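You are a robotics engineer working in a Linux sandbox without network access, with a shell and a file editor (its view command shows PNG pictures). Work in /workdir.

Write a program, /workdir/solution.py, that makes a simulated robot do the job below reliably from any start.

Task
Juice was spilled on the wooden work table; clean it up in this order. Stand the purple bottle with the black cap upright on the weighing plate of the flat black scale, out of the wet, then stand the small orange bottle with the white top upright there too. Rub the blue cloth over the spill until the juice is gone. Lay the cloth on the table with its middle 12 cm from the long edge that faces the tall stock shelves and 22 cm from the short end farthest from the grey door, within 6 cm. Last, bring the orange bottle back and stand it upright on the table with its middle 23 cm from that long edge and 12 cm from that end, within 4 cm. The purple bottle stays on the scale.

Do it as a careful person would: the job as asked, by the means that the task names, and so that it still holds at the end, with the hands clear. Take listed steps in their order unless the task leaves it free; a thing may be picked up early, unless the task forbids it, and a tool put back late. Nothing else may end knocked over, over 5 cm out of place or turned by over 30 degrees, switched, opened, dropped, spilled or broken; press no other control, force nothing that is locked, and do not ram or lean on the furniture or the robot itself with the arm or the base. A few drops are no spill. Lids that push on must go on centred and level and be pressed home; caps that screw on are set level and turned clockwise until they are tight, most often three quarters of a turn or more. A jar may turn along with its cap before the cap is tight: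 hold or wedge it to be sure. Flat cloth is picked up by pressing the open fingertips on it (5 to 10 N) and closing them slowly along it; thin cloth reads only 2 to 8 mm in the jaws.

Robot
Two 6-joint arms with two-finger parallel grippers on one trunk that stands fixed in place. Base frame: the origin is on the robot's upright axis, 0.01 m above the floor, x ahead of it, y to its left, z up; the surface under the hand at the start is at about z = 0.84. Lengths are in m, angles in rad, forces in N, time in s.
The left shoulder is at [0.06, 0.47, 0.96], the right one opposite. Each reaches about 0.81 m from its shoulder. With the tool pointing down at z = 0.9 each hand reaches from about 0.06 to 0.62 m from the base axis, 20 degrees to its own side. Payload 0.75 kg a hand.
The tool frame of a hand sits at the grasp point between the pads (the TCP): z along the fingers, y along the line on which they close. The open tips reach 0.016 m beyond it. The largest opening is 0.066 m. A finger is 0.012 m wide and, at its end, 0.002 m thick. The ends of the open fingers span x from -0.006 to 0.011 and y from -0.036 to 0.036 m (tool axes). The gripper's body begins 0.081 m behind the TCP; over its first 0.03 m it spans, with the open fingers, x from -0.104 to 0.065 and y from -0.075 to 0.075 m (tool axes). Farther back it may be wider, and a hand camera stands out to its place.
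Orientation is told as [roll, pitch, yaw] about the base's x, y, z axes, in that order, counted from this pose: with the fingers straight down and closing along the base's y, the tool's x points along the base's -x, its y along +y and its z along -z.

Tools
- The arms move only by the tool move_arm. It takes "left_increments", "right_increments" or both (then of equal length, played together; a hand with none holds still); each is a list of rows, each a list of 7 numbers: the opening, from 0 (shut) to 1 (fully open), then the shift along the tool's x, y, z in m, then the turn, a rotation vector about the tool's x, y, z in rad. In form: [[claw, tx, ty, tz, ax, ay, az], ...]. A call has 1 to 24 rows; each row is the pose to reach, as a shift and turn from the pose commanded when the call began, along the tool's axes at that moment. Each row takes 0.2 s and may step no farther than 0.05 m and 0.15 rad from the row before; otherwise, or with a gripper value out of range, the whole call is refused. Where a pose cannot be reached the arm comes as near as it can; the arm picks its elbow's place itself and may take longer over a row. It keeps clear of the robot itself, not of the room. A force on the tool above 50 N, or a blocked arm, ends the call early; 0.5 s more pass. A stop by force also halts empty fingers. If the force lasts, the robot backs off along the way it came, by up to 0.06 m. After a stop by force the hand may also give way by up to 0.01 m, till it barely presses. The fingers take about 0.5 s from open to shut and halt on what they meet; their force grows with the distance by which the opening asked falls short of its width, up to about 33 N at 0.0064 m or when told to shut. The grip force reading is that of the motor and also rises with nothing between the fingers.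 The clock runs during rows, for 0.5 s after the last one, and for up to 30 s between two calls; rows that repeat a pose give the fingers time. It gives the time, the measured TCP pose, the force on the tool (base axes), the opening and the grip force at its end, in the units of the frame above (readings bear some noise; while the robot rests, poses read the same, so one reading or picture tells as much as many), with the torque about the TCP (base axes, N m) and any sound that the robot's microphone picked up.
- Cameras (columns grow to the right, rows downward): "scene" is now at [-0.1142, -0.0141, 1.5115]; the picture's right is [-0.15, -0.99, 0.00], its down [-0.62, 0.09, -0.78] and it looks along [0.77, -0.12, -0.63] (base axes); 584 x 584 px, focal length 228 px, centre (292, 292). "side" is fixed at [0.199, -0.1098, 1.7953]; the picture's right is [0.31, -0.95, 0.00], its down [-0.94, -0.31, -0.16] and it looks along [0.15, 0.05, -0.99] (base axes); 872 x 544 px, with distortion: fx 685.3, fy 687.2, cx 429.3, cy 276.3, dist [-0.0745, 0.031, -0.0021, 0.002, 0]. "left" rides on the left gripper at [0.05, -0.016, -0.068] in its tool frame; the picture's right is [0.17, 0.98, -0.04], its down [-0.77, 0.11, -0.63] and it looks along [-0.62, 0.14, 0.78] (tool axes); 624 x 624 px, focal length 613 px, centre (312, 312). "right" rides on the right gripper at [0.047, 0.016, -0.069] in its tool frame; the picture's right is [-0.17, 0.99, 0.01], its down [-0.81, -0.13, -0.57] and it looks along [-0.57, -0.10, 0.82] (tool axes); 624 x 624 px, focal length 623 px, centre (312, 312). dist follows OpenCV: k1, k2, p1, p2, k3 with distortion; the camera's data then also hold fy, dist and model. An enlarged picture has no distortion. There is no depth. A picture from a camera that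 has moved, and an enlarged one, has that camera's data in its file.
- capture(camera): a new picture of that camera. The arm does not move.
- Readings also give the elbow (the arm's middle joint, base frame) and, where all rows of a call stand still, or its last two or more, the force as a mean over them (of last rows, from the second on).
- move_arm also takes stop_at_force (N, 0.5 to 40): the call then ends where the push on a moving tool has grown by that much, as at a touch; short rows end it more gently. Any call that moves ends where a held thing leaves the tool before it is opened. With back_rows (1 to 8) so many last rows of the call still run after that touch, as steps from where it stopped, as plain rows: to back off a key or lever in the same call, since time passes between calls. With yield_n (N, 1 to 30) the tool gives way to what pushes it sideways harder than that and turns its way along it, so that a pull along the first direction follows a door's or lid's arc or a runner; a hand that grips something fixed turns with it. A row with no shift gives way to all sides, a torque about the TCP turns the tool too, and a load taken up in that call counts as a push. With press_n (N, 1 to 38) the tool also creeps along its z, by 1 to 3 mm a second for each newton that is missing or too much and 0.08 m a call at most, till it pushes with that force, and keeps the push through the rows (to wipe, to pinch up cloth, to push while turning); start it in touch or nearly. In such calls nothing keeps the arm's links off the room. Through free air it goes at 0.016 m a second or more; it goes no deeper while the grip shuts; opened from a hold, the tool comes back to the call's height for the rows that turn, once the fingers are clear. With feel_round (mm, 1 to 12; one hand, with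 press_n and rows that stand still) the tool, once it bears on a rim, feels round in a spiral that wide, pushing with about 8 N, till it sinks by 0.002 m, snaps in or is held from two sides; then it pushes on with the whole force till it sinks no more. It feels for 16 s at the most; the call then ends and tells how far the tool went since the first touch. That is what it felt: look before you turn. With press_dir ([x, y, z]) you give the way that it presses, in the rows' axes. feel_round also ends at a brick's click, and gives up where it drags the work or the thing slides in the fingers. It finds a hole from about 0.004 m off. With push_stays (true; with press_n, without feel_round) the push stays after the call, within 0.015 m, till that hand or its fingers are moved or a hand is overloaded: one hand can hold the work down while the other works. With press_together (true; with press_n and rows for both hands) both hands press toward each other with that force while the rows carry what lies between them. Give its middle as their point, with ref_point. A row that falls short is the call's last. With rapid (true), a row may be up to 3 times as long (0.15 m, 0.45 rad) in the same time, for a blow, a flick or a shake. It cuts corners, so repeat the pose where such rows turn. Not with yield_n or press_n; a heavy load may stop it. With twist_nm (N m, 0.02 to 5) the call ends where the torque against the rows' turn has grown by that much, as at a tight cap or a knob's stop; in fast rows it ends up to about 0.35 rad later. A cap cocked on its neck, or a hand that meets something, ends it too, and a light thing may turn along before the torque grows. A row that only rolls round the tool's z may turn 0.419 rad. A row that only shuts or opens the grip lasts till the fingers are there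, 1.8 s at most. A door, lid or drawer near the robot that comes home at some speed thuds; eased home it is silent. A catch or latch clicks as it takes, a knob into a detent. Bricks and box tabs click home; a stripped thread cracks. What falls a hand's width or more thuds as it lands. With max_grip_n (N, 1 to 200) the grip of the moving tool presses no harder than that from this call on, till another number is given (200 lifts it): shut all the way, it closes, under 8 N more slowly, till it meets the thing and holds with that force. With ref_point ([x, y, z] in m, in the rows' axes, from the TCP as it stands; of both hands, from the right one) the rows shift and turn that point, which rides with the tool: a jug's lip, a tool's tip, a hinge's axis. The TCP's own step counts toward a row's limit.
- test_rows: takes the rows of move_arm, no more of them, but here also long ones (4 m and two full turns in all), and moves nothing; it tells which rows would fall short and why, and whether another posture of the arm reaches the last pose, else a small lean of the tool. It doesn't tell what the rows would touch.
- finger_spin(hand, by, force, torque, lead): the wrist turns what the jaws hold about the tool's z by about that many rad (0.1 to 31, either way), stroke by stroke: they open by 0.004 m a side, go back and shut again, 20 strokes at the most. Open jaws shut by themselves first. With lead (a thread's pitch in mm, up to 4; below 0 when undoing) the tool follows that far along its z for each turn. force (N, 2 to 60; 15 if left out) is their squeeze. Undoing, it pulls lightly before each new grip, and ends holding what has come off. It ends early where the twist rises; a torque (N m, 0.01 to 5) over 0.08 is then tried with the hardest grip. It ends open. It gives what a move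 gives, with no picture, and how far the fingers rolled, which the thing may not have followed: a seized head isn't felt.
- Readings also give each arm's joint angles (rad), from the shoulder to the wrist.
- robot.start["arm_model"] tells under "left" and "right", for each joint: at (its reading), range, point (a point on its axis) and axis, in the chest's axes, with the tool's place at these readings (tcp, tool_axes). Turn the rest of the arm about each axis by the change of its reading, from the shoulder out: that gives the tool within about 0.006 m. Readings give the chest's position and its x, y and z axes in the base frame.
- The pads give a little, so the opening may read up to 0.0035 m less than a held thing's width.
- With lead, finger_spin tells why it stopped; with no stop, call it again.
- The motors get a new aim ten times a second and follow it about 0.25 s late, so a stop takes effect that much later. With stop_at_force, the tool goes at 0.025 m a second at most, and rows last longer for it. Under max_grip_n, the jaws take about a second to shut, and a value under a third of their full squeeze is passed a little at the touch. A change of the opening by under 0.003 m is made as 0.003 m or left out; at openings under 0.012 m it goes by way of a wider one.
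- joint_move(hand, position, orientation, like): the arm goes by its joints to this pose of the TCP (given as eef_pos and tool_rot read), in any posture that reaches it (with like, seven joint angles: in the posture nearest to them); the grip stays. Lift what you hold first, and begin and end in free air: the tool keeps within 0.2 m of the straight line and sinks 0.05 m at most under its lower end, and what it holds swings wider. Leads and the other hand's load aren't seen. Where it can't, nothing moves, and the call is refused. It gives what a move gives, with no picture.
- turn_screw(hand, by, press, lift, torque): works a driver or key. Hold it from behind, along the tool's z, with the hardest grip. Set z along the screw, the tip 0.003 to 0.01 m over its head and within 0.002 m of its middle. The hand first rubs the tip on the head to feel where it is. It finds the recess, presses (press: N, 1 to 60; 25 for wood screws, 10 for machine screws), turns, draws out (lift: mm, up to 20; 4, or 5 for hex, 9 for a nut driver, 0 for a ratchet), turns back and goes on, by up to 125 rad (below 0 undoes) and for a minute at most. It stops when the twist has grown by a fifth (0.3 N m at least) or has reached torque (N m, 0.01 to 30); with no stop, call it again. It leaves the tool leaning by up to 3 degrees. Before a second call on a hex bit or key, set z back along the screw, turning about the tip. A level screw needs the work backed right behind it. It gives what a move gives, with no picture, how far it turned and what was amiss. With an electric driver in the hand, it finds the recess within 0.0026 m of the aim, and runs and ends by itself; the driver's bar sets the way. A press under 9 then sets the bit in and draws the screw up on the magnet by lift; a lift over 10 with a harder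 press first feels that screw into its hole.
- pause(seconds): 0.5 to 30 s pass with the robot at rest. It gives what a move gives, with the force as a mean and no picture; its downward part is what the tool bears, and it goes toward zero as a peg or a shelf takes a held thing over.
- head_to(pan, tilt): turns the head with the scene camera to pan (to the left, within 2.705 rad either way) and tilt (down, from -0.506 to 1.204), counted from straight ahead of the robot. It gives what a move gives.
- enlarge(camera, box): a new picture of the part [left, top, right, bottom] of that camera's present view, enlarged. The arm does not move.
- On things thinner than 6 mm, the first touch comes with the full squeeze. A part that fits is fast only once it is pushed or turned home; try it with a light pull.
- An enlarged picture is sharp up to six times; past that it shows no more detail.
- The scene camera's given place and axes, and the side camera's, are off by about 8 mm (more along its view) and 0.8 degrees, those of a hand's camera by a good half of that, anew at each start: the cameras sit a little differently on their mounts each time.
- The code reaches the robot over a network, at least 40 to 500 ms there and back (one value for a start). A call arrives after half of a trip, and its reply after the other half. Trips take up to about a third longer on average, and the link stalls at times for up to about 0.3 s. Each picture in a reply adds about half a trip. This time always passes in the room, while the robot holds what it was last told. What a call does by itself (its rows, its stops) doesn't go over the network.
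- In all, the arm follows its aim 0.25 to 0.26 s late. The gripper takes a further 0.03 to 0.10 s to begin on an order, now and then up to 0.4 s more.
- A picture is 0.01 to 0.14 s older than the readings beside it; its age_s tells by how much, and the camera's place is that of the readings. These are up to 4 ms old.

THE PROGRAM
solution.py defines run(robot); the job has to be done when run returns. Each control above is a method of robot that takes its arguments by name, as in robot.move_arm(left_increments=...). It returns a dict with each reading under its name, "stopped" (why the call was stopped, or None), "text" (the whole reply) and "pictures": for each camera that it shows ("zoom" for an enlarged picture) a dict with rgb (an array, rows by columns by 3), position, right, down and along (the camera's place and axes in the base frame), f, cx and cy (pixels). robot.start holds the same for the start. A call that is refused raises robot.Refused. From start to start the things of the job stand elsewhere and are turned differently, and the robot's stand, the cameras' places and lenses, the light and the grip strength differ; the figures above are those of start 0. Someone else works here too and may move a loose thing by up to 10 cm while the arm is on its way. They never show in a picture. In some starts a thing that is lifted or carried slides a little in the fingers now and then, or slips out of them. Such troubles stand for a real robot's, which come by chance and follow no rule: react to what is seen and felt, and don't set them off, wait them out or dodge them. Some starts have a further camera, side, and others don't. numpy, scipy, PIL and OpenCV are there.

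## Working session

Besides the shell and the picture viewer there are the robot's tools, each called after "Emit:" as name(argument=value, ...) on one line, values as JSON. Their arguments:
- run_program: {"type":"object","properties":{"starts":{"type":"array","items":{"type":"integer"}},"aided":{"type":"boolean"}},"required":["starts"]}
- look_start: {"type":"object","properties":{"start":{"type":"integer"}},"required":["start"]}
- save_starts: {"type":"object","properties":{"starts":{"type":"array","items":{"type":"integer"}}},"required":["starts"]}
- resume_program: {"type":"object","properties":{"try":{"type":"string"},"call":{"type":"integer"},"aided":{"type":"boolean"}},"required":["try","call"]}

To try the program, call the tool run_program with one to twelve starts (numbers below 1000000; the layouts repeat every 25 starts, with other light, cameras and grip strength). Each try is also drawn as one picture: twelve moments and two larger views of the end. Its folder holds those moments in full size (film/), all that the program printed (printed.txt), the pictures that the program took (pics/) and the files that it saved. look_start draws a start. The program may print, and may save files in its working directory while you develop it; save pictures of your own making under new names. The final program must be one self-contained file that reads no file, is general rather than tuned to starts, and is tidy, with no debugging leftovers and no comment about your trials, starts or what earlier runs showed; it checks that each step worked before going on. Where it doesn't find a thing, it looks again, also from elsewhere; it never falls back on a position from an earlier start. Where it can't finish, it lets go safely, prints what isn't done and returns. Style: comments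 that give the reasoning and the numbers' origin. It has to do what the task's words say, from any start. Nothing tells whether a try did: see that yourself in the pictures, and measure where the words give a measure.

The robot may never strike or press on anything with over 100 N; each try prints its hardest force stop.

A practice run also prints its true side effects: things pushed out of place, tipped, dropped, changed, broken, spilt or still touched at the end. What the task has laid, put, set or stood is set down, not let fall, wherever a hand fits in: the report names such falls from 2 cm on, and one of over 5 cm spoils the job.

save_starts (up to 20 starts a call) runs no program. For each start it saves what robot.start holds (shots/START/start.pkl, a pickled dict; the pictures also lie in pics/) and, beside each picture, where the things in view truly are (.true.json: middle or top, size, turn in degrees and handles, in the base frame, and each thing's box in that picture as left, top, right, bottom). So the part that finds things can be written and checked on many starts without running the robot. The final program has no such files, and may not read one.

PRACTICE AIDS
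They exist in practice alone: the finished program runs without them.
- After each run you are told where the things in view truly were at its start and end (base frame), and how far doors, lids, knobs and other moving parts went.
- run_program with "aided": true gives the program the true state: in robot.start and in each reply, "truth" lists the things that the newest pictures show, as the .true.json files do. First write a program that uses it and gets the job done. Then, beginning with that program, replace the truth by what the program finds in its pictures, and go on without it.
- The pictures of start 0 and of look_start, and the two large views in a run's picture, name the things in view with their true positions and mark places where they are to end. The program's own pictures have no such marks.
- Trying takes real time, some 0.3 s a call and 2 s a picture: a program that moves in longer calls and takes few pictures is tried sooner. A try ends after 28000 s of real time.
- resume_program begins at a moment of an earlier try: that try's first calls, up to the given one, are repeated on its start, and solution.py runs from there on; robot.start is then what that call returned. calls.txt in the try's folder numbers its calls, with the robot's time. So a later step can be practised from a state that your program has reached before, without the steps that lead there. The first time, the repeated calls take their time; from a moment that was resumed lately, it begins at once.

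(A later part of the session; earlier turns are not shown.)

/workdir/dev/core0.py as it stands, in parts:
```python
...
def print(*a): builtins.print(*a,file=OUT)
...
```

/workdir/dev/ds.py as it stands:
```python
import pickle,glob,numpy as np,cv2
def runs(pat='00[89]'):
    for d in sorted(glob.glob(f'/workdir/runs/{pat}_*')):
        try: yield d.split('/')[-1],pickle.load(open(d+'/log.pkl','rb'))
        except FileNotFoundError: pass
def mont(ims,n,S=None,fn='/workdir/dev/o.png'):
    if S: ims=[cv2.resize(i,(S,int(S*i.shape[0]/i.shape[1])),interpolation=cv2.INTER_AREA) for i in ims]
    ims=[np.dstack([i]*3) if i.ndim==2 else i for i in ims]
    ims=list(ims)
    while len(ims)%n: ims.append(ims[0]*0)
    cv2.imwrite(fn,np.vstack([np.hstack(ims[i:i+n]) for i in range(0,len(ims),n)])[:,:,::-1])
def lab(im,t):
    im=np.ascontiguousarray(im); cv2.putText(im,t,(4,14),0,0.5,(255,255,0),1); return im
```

View /workdir/dev/o.png

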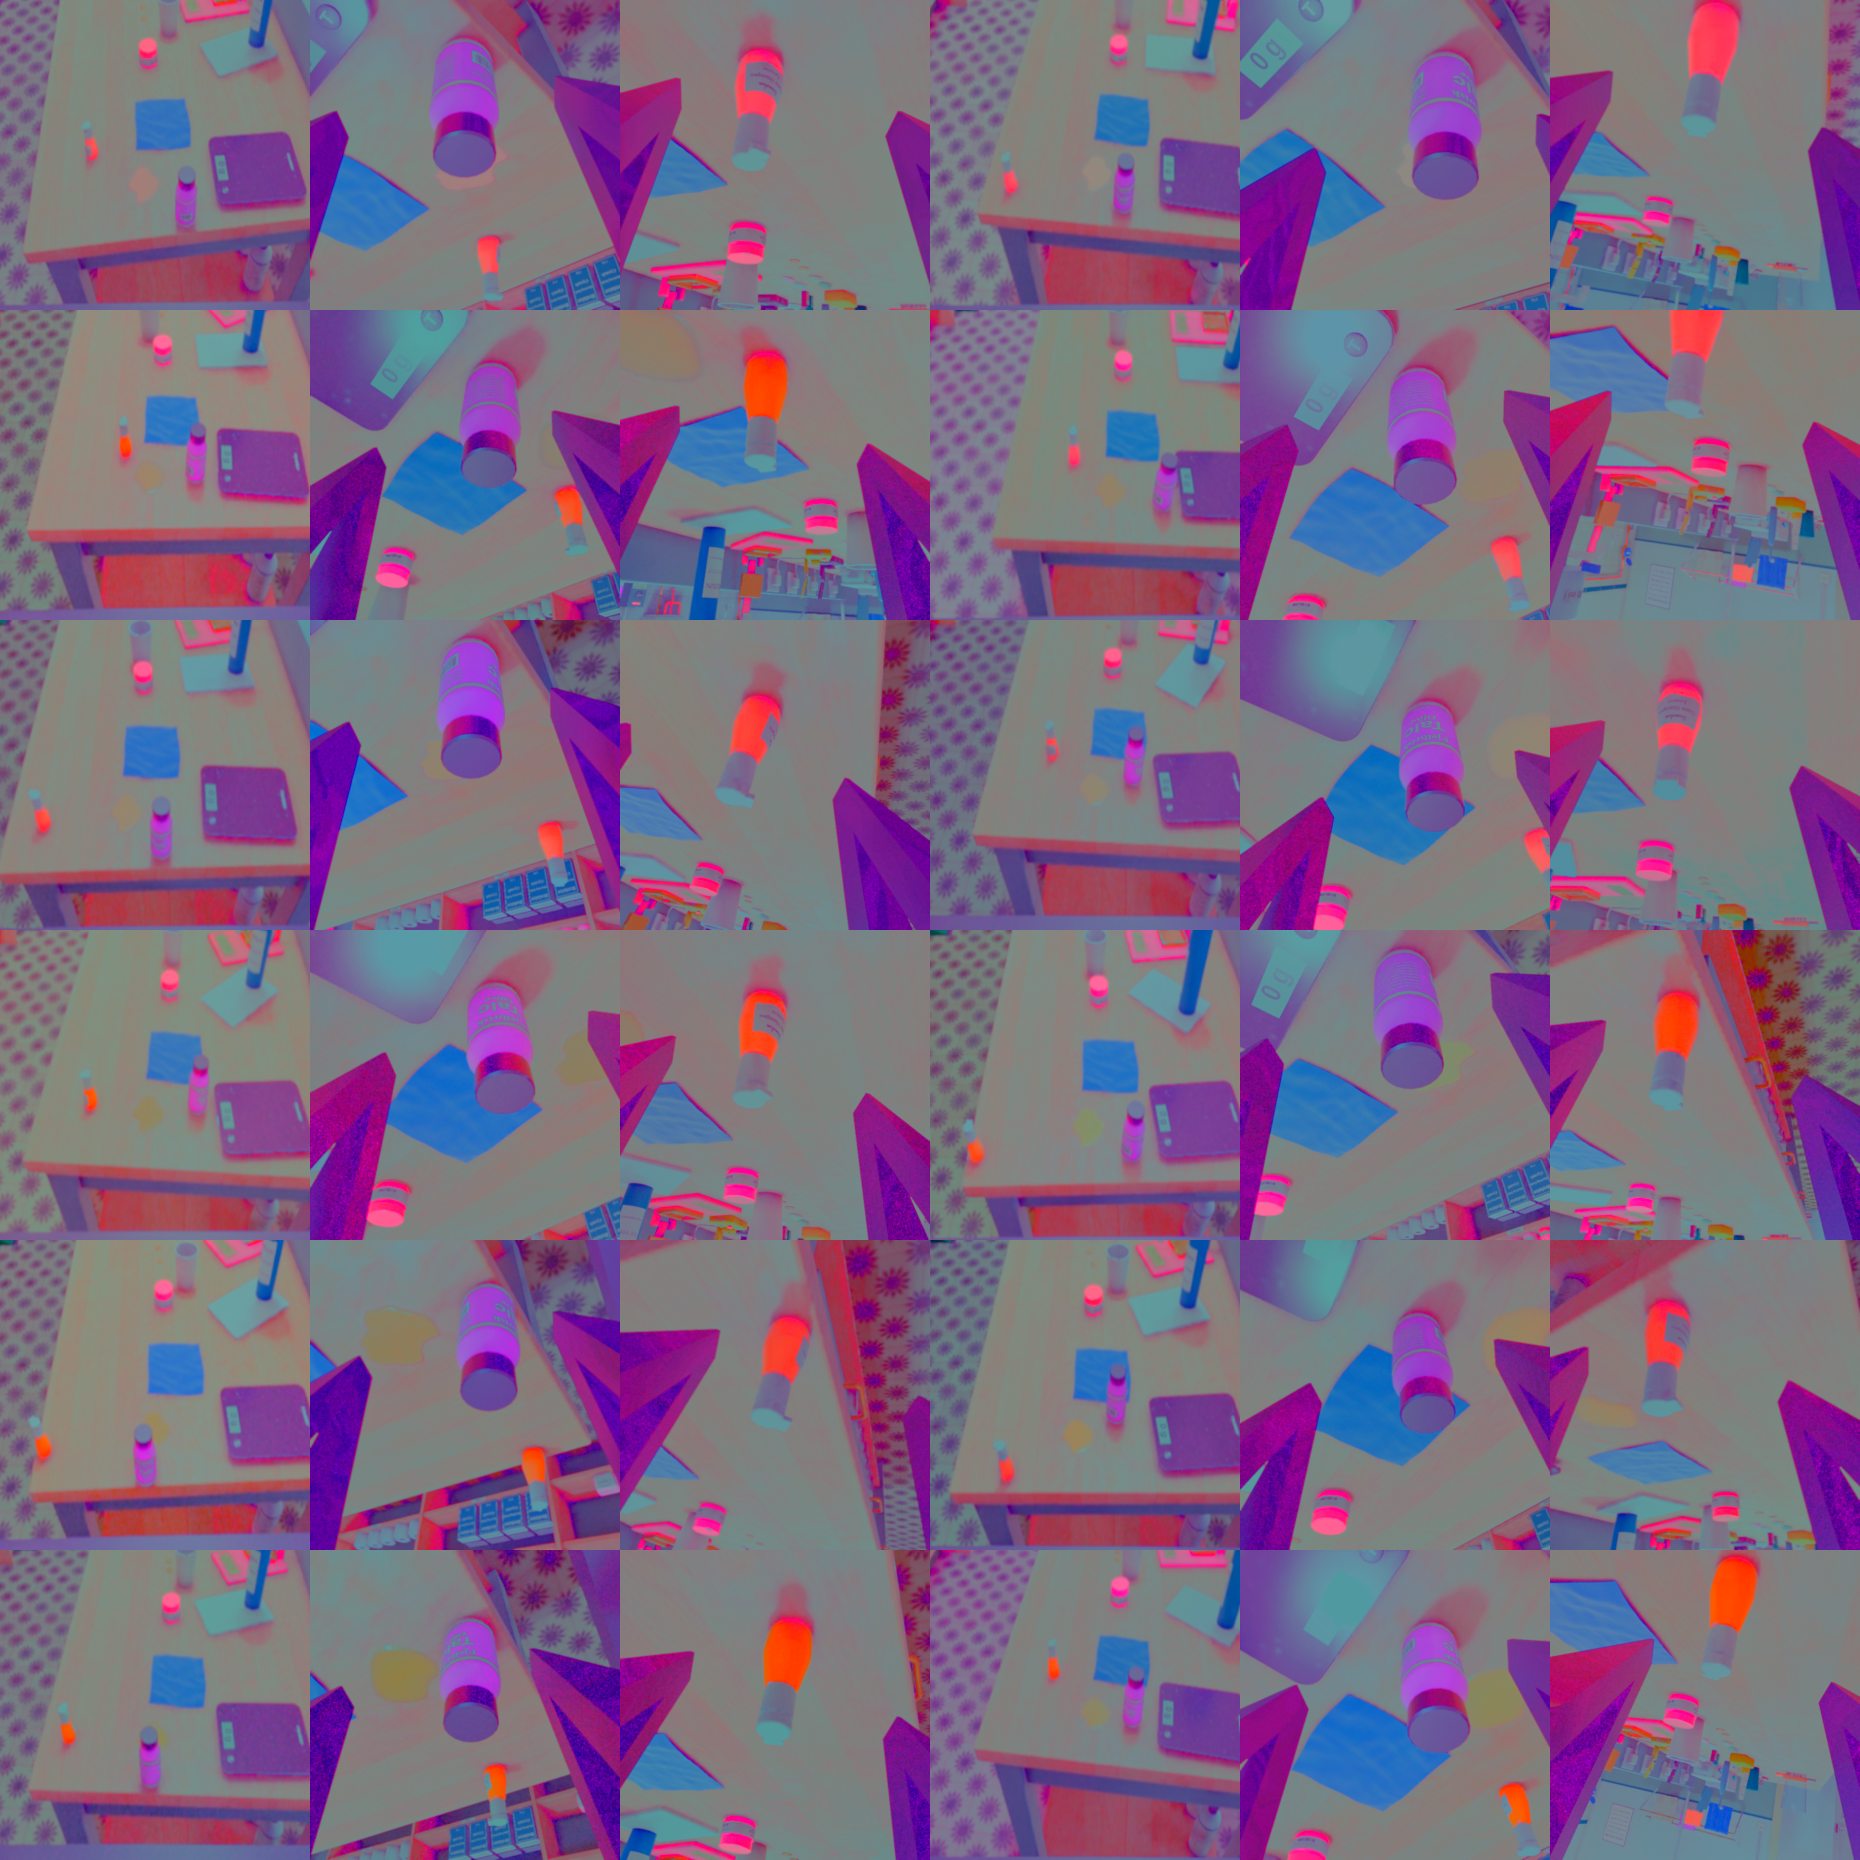

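```bash
cd /workdir/dev && cat tips.py; python3 -c "
from ds import *
ims=[]
for n,L in list(runs()):
    E=[e for e in L if e['tag']=='cal']
    for e in E[:2]:
        p=e['pic']; im=p['rgb'].copy()
        for s in (-1,1):
            X=e['p']+e['R']@np.array([0,s*e['w']/2,0.016]); d=X-p['position']; z=d@p['along']; u=np.array([p['cx']+p['f']*(d@p['right'])/z,p['cy']+p['f']*(d@p['down'])/z])
            c=cv2.getRectSubPix(im,(150,150),tuple(u)); c=(255*(c/255.)**0.5).astype(np.uint8); cv2.circle(c,(75,75),2,(255,0,0),-1); ims.append(c)
        print(n,e['cam'],e['w'],(e['R'].T@(p['position']-e['p'])).round(4),(e['R'].T@p['along']).round(2))
mont(ims,12)
"
```

```text
import pickle,numpy as np,cv2
from scipy.spatial.transform import Rotation as Rot
R0=np.diag([-1.,1,-1])
def rot(rpy): return Rot.from_euler('xyz',rpy).as_matrix()@R0
def proj(p,X):
    d=np.asarray(X)-p['position']; z=d@p['along']; return np.array([p['cx']+p['f']*(d@p['right'])/z,p['cy']+p['f']*(d@p['down'])/z])
ims=[]
for s in range(6):
    d=pickle.load(open(f'shots/{s}/start.pkl','rb'))
    for h in ['left','right']:
        p=d['pictures'][h]; R=rot(d[h+'_tool_rot']); t=np.array(d[h+'_eef_pos'])
        print(s,h,(R.T@(p['position']-t)).round(4),(R.T@p['along']).round(3),(R.T@p['right']).round(3),p['f'])
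        im=(255*(p['rgb'][:,:,::-1]/255.)**0.6).astype(np.uint8).copy()
        for x in [-0.006,0.006]:
            for y in [-0.033,0.033]:
                u=proj(p,t+R@[x,y,0.016]); cv2.circle(im,tuple(u.round().astype(int)),4,(0,255,0),-1)
        u=proj(p,t); cv2.circle(im,tuple(u.round().astype(int)),4,(0,0,255),-1)
        ims.append(cv2.resize(im,(400,400),interpolation=cv2.INTER_AREA))
cv2.imwrite('dev/o.png',np.vstack([np.hstack(ims[i*4:i*4+4]) for i in range(3)]))
008_start0 right 0.0331 [ 0.0464  0.0162 -0.0694] [-0.57 -0.1   0.82]
008_start0 left 0.0331 [ 0.0503 -0.0177 -0.0675] [-0.62  0.14  0.77]
008_start1 right 0.0331 [ 0.0484  0.0107 -0.0671] [-0.55 -0.2   0.81]
008_start1 left 0.0331 [ 0.0523 -0.0203 -0.0704] [-0.59  0.14  0.8 ]
008_start2 right 0.033 [ 0.0487  0.0151 -0.0655] [-0.58 -0.12  0.8 ]
008_start2 left 0.033 [ 0.0513 -0.0116 -0.0648] [-0.61  0.13  0.78]
008_start5 right 0.0329 [ 0.0445  0.0095 -0.0657] [-0.57 -0.13  0.81]
008_start5 left 0.0329 [ 0.0529 -0.02   -0.0674] [-0.62  0.18  0.76]
009_start28 right 0.033 [ 0.0557  0.0118 -0.069 ] [-0.64 -0.15  0.75]
009_start28 left 0.033 [ 0.057  -0.0098 -0.0666] [-0.56  0.17  0.81]
009_start31 right 0.033 [ 0.054   0.0116 -0.0666] [-0.51 -0.2   0.84]
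009_start31 left 0.033 [ 0.0542 -0.0197 -0.0689] [-0.53  0.19  0.83]
009_start37 right 0.033 [ 0.0476  0.0082 -0.067 ] [-0.58 -0.14  0.8 ]
009_start37 left 0.033 [ 0.055  -0.022  -0.0701] [-0.56  0.17  0.81]
009_start39 right 0.033 [ 0.0477  0.019  -0.0684] [-0.62 -0.18  0.76]
009_start39 left 0.033 [ 0.0466 -0.0189 -0.0657] [-0.53  0.2   0.82]
009_start4 right 0.033 [ 0.0512  0.019  -0.0707] [-0.62 -0.16  0.77]
009_start4 left 0.033 [ 0.048  -0.0167 -0.0676] [-0.54  0.07  0.84]
009_start7 right 0.033 [ 0.0498  0.0141 -0.0684] [-0.54 -0.19  0.82]
009_start7 left 0.033 [ 0.0551 -0.0202 -0.0686] [-0.57  0.22  0.79]
009_start8 right 0.033 [ 0.0514  0.0206 -0.0679] [-0.59 -0.14  0.8 ]
009_start8 left 0.033 [ 0.0546 -0.0136 -0.0693] [-0.54  0.07  0.84]
009_start9 right 0.033 [ 0.0486  0.0137 -0.0685] [-0.5  -0.17  0.85]
009_start9 left 0.033 [ 0.0453 -0.0175 -0.0642] [-0.59  0.08  0.8 ]
```

View /workdir/dev/o.png

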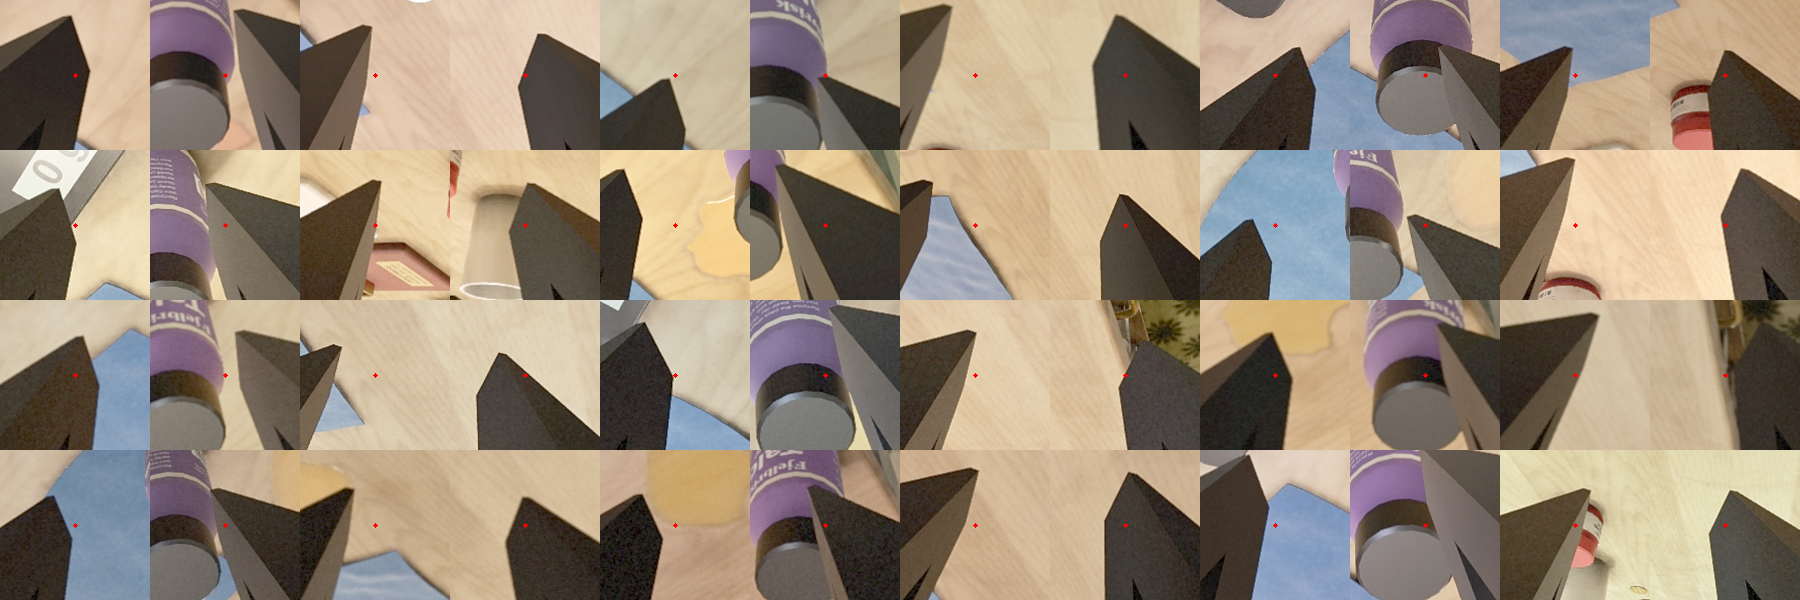

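```bash
cd /workdir/dev && python3 -c "
from ds import *
ims=[]
for n,L in list(runs('009'))[1:7:2]:
    E=[e for e in L if e['tag'] in('held',)]
    for e in [E[i] for i in (0,1,3,4,5,7)]: ims.append(lab(e['pic']['rgb'][60:420,100:540].copy(),n+e['tag']))
    E=[e for e in L if e['tag'] in('wide',)]
    for e in E: ims.append(lab(e['pic']['rgb'][60:420,100:540].copy(),n+e['tag']))
mont(ims,6,320)
"
```

```text
(no output)
```

View /workdir/dev/o.png

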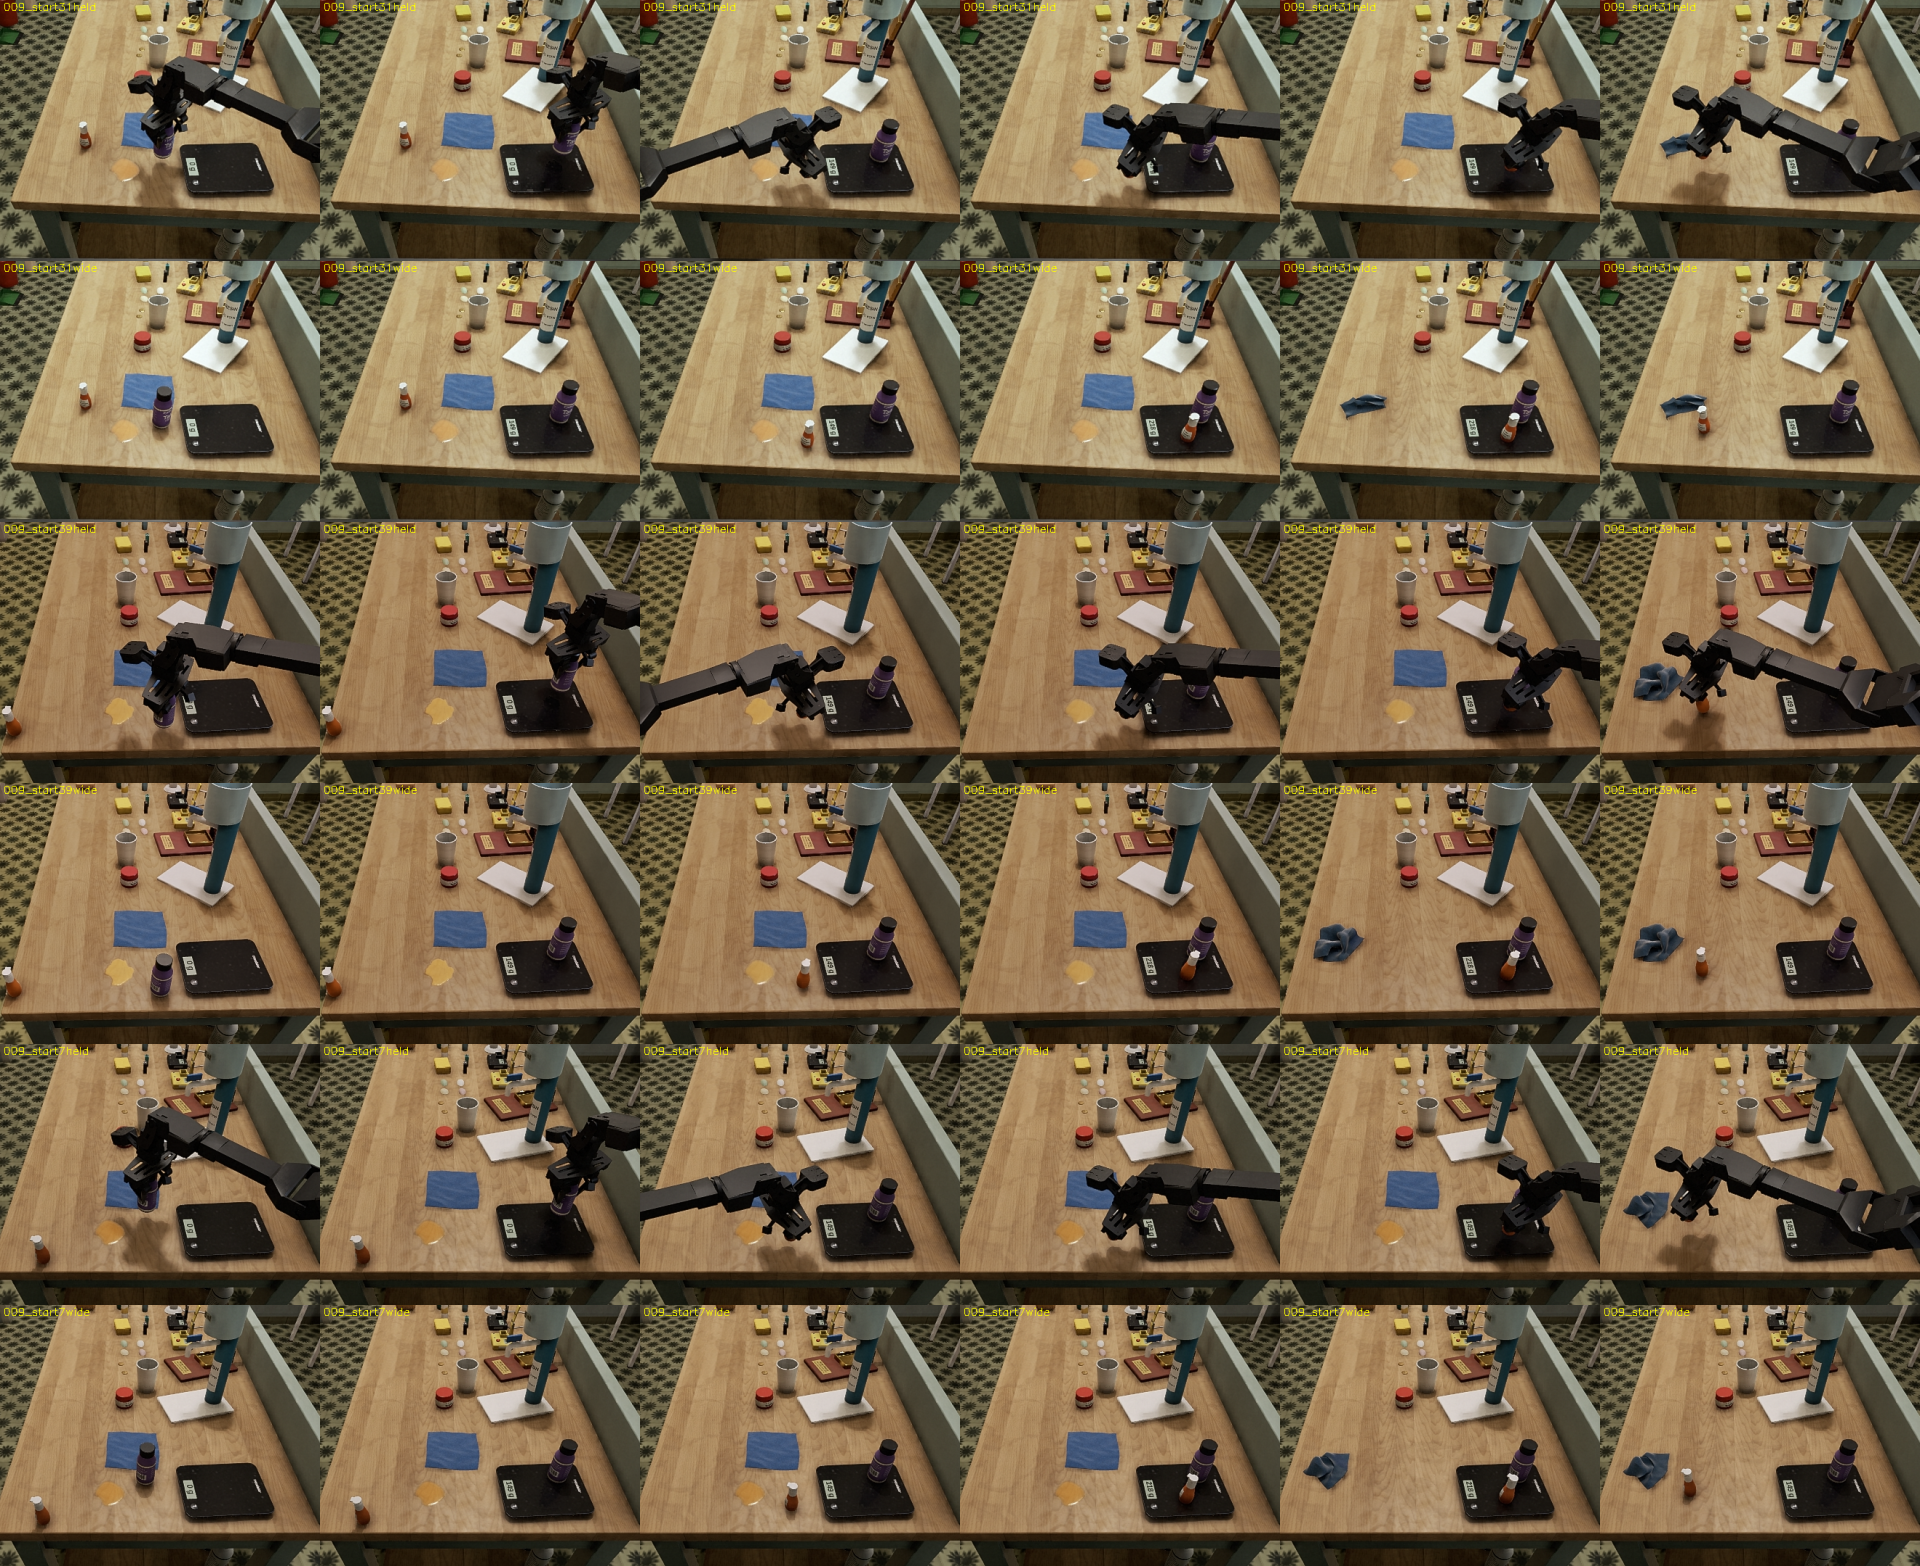

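```bash
cd /workdir/dev && python3 -c "
from ds import *
n,L=list(runs())[4]
for k,t in L[1]['truth'].items():
    if any(w in k for w in ('talc','guest','scale','cloth','work table')): print(t)
print([ (i,e['cam'][0]+':'+e['tag']) for i,e in enumerate(L)])
ims=[]
for n,L in list(runs()):
    E=[e for e in L if e['cam']=='right']
    for t,i in [('v0 gues',0),('v0 gues',1),('v1 gues',1),('at gues',1)]:
        try: e=[e for e in E if e['tag']==t][i]
        except IndexError: pass
        ims.append(lab(e['pic']['rgb'].copy(),n+t))
mont(ims,8,240)
"
```

```text
{'name': 'talc bottle', 'centre': [0.306, 0.005, 0.914], 'size': [0.048, 0.046, 0.116], 'yaw': -107.0, 'tilt': 0, 'foot_top_z': [0.856, 0.972]}
{'name': 'table scale pan', 'top': [0.404, -0.221, 0.874], 'size': [0.146, 0.14], 'yaw': 178.0}
{'name': 'guest shampoo bottle', 'centre': [0.36, 0.28, 0.893], 'size': [0.033, 0.033, 0.074], 'yaw': 155.0, 'tilt': 0, 'foot_top_z': [0.856, 0.93]}
{'name': 'blue cleaning cloth', 'centre': [0.546, 0.03, 0.857], 'corners': [[0.619, -0.042, 0.857], [0.623, 0.105, 0.857], [0.476, 0.106, 0.857], [0.471, -0.041, 0.857]], 'top_z': 0.859, 'own_corners': [[0.623, 0.105, 0.857], [0.476, 0.106, 0.857], [0.471, -0.041, 0.857], [0.619, -0.042, 0.857]], 'lies_open': 1.0}
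{'name': 'work table', 'top': [1.214, 0.243, 0.856], 'size': [1.7, 0.22], 'yaw': -179.0}
{'name': 'guest shampoo flip top', 'centre': [0.361, 0.281, 0.935], 'handles': [[0.365, 0.291, 0.937]], 'moves': 'turns', 'axis': [0.91, -0.42, 0.0], 'pivot': [0.356, 0.271, 0.931], 'now': -0.0, 'shut_open': [0.0, 150.0]}
{'name': 'table scale', 'centre': [0.404, -0.203, 0.865], 'size': [0.17, 0.22, 0.018], 'yaw': 178.0, 'tilt': 0, 'foot_top_z': [0.856, 0.874]}
{'name': 'table scale tare button', 'centre': [0.353, -0.114, 0.875], 'handles': [[0.353, -0.114, 0.877]], 'moves': 'slides', 'axis': [0.0, 0.0, -1.0], 'now': -0.0, 'shut_open': [0.0, 0.002]}
[(0, 's:full'), (1, 's:wide'), (2, 's:spill0'), (3, 's:near talc'), (4, 'r:cal'), (5, 'r:v0 talc'), (6, 'r:v1 talc'), (7, 'r:at talc'), (8, 's:held'), (9, 'r:over talc'), (10, 's:held'), (11, 's:wide'), (12, 's:near gues'), (13, 'l:cal'), (14, 'l:v0 gues'), (15, 'l:v1 gues'), (16, 'l:at gues'), (17, 's:held'), (18, 'l:over gues'), (19, 's:held'), (20, 's:wide'), (21, 's:near gues'), (22, 'r:cal'), (23, 'r:v0 gues'), (24, 'r:v1 gues'), (25, 'r:at gues'), (26, 's:held'), (27, 'r:over gues'), (28, 's:held'), (29, 's:wide'), (30, 's:spill1'), (31, 'l:pinch'), (32, 's:crub'), (33, 's:crub'), (34, 's:clay'), (35, 's:spill2'), (36, 's:wide'), (37, 's:near gues'), (38, 'r:cal'), (39, 'r:v0 gues'), (40, 'r:v1 gues'), (41, 'r:at gues'), (42, 's:held'), (43, 'r:over gues'), (44, 's:held'), (45, 's:wide')]
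```

View /workdir/dev/o.png

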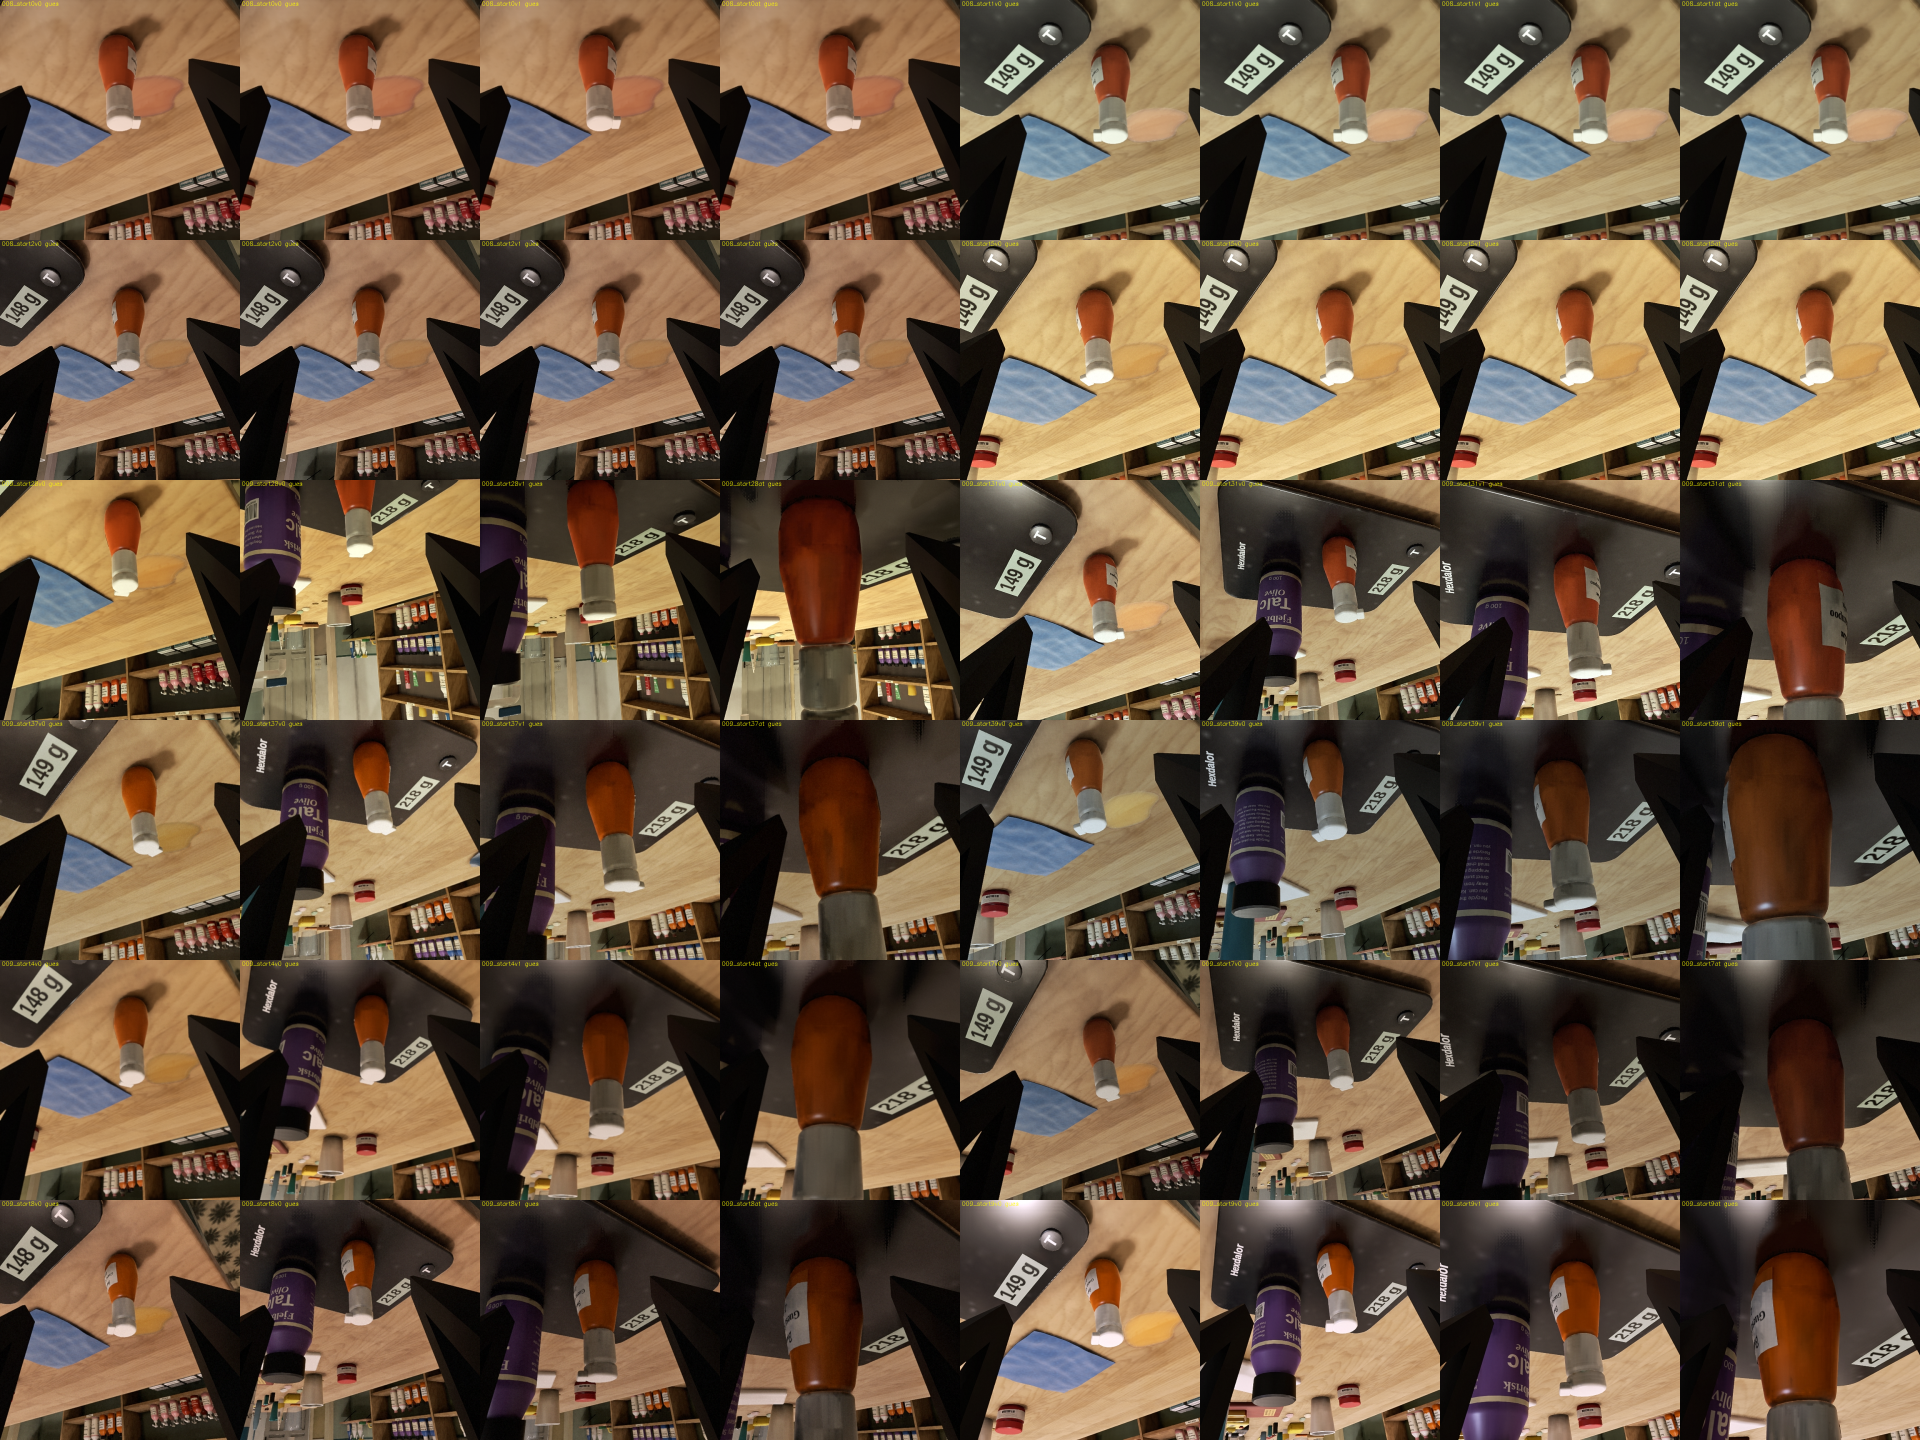

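```bash
cd /workdir/dev && cat > stat.py.tmp <<'EOF'
EOF
rm stat.py.tmp; cat > cstat.py <<'EOF'
from ds import *
from scipy import ndimage as ndi
def proj(p,X):
    d=np.asarray(X)-p['position']; z=d@p['along']; return np.stack([p['cx']+p['f']*(d@p['right'])/z,p['cy']+p['f']*(d@p['down'])/z],-1)
def feats(p,s=1.0):
    l=np.log(cv2.GaussianBlur(p['rgb'].astype(np.float32),(0,0),s)+8)
    F=np.dstack([l[...,0]-l[...,1],l[...,2]-l[...,1],l.max(2)])
    g=np.mgrid[0.33:0.75:0.005,-0.4:0.25:0.005].reshape(2,-1).T; g=np.c_[g,np.full(len(g),0.85)]
    g=g[(g-p['position'])@p['along']>0.02]
    u=proj(p,g).round().astype(int); u=u[((u>=0)&(u<len(F))).all(1)]
    S=F[u[:,1],u[:,0]]; S=S[(S[:,0]-S[:,1]>0.2)&(S[:,2]>np.log(60))]
    w=np.median(S,0); return F-w,w,len(S)
np.set_printoptions(precision=2,suppress=True,linewidth=200,floatmode='fixed',sign=' ')
def big(m):
    l,n=ndi.label(m); 
    return l==np.argmax(np.bincount(l.ravel())[1:])+1
for n,L in runs():
    print(n)
    for tag,idx in [('near talc',0),('near gues',0),('near gues',-1),('wide',0),('wide',-1)]:
        e=[e for e in L if e['tag']==tag][idx]; D,w,k=feats(e['pic']); T=e['truth']; out=f' {tag:10s} wood {w}'
        def at(X,r=3):
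            u=proj(e['pic'],X).round().astype(int); return np.median(D[u[1]-r:u[1]+r+1,u[0]-r:u[0]+r+1].reshape(-1,3),0)
        def foot(nm): t=T[nm]; return np.array([*t['centre'][:2],t['foot_top_z'][0]])
        r=2 if tag=='wide' else 6
        try:
          if tag!='near gues': out+=f" purple {at(foot('talc bottle')+[-0.02,0,0.085],r)} cap {at(foot('talc bottle')+[0,0,0.116],r)}"
          if tag!='near talc': out+=f" orange {at(foot('guest shampoo bottle')+[-0.012,0,0.045],r)} top {at(foot('guest shampoo bottle')+[-0.009,0,0.066],r//2)}"
          if tag=='wide': out+=f" cloth {at(T['blue cleaning cloth']['centre'],6)}"
        except KeyError: pass
        if n[-1] in '0789': print(out)
EOF
python3 cstat.py
```

```text
008_start0
 near talc  wood [ 0.10 -0.26  5.21] purple [ 0.21  0.63 -1.09] cap [-0.10  0.21 -0.36]
 near gues  wood [ 0.12 -0.30  5.20] orange [-0.02  0.00  0.05] top [-0.01 -0.00  0.04]
 near gues  wood [ 0.10 -0.26  5.21] orange [-0.03  0.09 -0.28] top [-0.01  0.01  0.01]
 wide       wood [ 0.11 -0.29  5.22] purple [ 0.19  0.63 -1.14] cap [-0.12  0.25 -0.37] orange [ 0.00  0.01  0.01] top [-0.01  0.01  0.04] cloth [-0.39  0.60 -0.17]
 wide       wood [ 0.12 -0.29  5.20] purple [ 0.16  0.56 -0.94] cap [ 0.02  0.18 -1.81] orange [ 0.05  0.13 -0.43] top [ 0.11  0.08 -0.30] cloth [-0.26  0.40 -0.49]
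008_start1
008_start2
008_start5
009_start28
 near talc  wood [ 0.21 -0.34  5.21] purple [ 0.21  0.75 -1.20] cap [-0.11  0.24 -0.37]
 near gues  wood [ 0.25 -0.41  5.19] orange [ 0.64 -0.52 -0.40] top [-0.09  0.21 -0.27]
 near gues  wood [ 0.24 -0.39  5.03] orange [ 0.67 -0.60 -0.31] top [-0.11  0.20 -0.20]
 wide       wood [ 0.23 -0.39  5.20] purple [ 0.19  0.78 -1.22] cap [-0.13  0.29 -0.37] orange [ 0.63 -0.51 -0.42] top [-0.04  0.19 -0.29] cloth [-0.44  0.66 -0.35]
 wide       wood [ 0.24 -0.39  5.19] purple [ 0.16  0.70 -1.14] cap [-0.11  0.28 -1.22] orange [ 0.64 -0.50 -0.45] top [-0.02  0.15 -0.37] cloth [-0.33  0.45 -1.10]
009_start31
009_start37
 near talc  wood [ 0.25 -0.33  5.29] purple [ 0.28  0.62 -0.94] cap [-0.07  0.18 -0.57]
 near gues  wood [ 0.28 -0.39  5.29] orange [ 0.65 -1.37 -0.29] top [-0.04  0.07 -0.20]
 near gues  wood [ 0.28 -0.35  5.06] orange [ 0.65 -1.53 -0.13] top [-0.09  0.10  0.06]
 wide       wood [ 0.26 -0.37  5.32] purple [ 0.23  0.42 -0.89] cap [-0.07  0.22 -0.65] orange [ 0.52 -0.65 -0.41] top [ 0.02  0.05 -0.21] cloth [-0.38  0.59 -0.40]
 wide       wood [ 0.26 -0.37  5.31] purple [ 0.25  0.59 -0.99] cap [-0.05  0.20 -0.95] orange [ 0.65 -1.36 -0.36] top [ 0.01  0.04 -0.27] cloth [-0.26  0.40 -1.09]
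009_start39
 near talc  wood [ 0.22 -0.30  5.13] purple [ 0.17  0.73 -1.06] cap [-0.12  0.24 -0.38]
 near gues  wood [ 0.24 -0.36  5.13] orange [ 0.50 -0.66 -0.51] top [-0.17  0.27 -0.15]
 near gues  wood [ 0.25 -0.36  5.07] orange [ 0.50 -0.71 -0.36] top [-0.14  0.22 -0.27]
 wide       wood [ 0.22 -0.33  5.16] purple [ 0.19  0.77 -1.13] cap [-0.12  0.27 -0.35] orange [ 0.51 -0.68 -0.36] top [-0.11  0.22 -0.26] cloth [-0.45  0.63 -0.23]
 wide       wood [ 0.23 -0.34  5.13] purple [ 0.16  0.74 -1.12] cap [-0.12  0.25 -1.05] orange [ 0.53 -0.69 -0.44] top [-0.10  0.19 -0.27] cloth [-0.32  0.43 -1.21]
009_start4
009_start7
 near talc  wood [ 0.20 -0.30  5.16] purple [ 0.15  0.67 -1.18] cap [-0.14  0.23 -0.77]
 near gues  wood [ 0.22 -0.33  5.14] orange [ 0.52 -0.58 -0.46] top [-0.12  0.20 -0.40]
 near gues  wood [ 0.23 -0.34  5.07] orange [ 0.51 -0.55 -0.48] top [-0.16  0.23 -0.42]
 wide       wood [ 0.21 -0.33  5.16] purple [ 0.17  0.70 -1.31] cap [-0.15  0.27 -0.79] orange [ 0.52 -0.55 -0.57] top [-0.11  0.20 -0.44] cloth [-0.44  0.63 -0.27]
 wide       wood [ 0.21 -0.33  5.16] purple [ 0.14  0.73 -1.22] cap [-0.14  0.24 -1.22] orange [ 0.54 -0.57 -0.61] top [-0.07  0.15 -0.28] cloth [-0.33  0.45 -0.82]
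009_start8
 near talc  wood [ 0.22 -0.27  5.14] purple [ 0.06  0.48 -1.06] cap [ 0.05 -0.01 -2.05]
 near gues  wood [ 0.23 -0.30  5.15] orange [ 0.04 -0.03 -0.07] top [ 0.02 -0.00 -0.02]
 near gues  wood [ 0.22 -0.29  5.05] orange [ 0.59 -1.41 -0.38] top [ 0.56 -1.44 -0.35]
 wide       wood [ 0.21 -0.29  5.19] purple [ 0.09  0.48 -1.16] cap [-0.05  0.07 -1.79] orange [ 0.04 -0.03 -0.09] top [ 0.03 -0.03 -0.06] cloth [-0.45  0.61 -0.26]
 wide       wood [ 0.22 -0.29  5.16] purple [ 0.01  0.30 -0.77] cap [-0.07  0.17 -2.43] orange [ 0.17 -0.16 -0.31] top [ 0.03 -0.02 -0.09] cloth [-0.37  0.46 -1.33]
009_start9
 near talc  wood [ 0.14 -0.15  5.26] purple [ 0.21  0.72 -0.73] cap [-0.12  0.21 -0.50]
 near gues  wood [ 0.16 -0.21  5.26] orange [ 0.64 -0.96 -0.23] top [-0.08  0.14 -0.17]
 near gues  wood [ 0.16 -0.18  5.22] orange [ 0.65 -1.03 -0.29] top [-0.12  0.15 -0.19]
 wide       wood [ 0.13 -0.18  5.29] purple [ 0.20  0.65 -0.87] cap [-0.11  0.23 -0.55] orange [ 0.67 -0.96 -0.24] top [-0.02  0.10 -0.13] cloth [-0.43  0.53 -0.11]
 wide       wood [ 0.15 -0.18  5.26] purple [ 0.19  0.72 -0.82] cap [-0.12  0.21 -0.87] orange [ 0.67 -0.99 -0.30] top [ 0.04  0.05 -0.33] cloth [-0.40  0.43 -0.92]
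```

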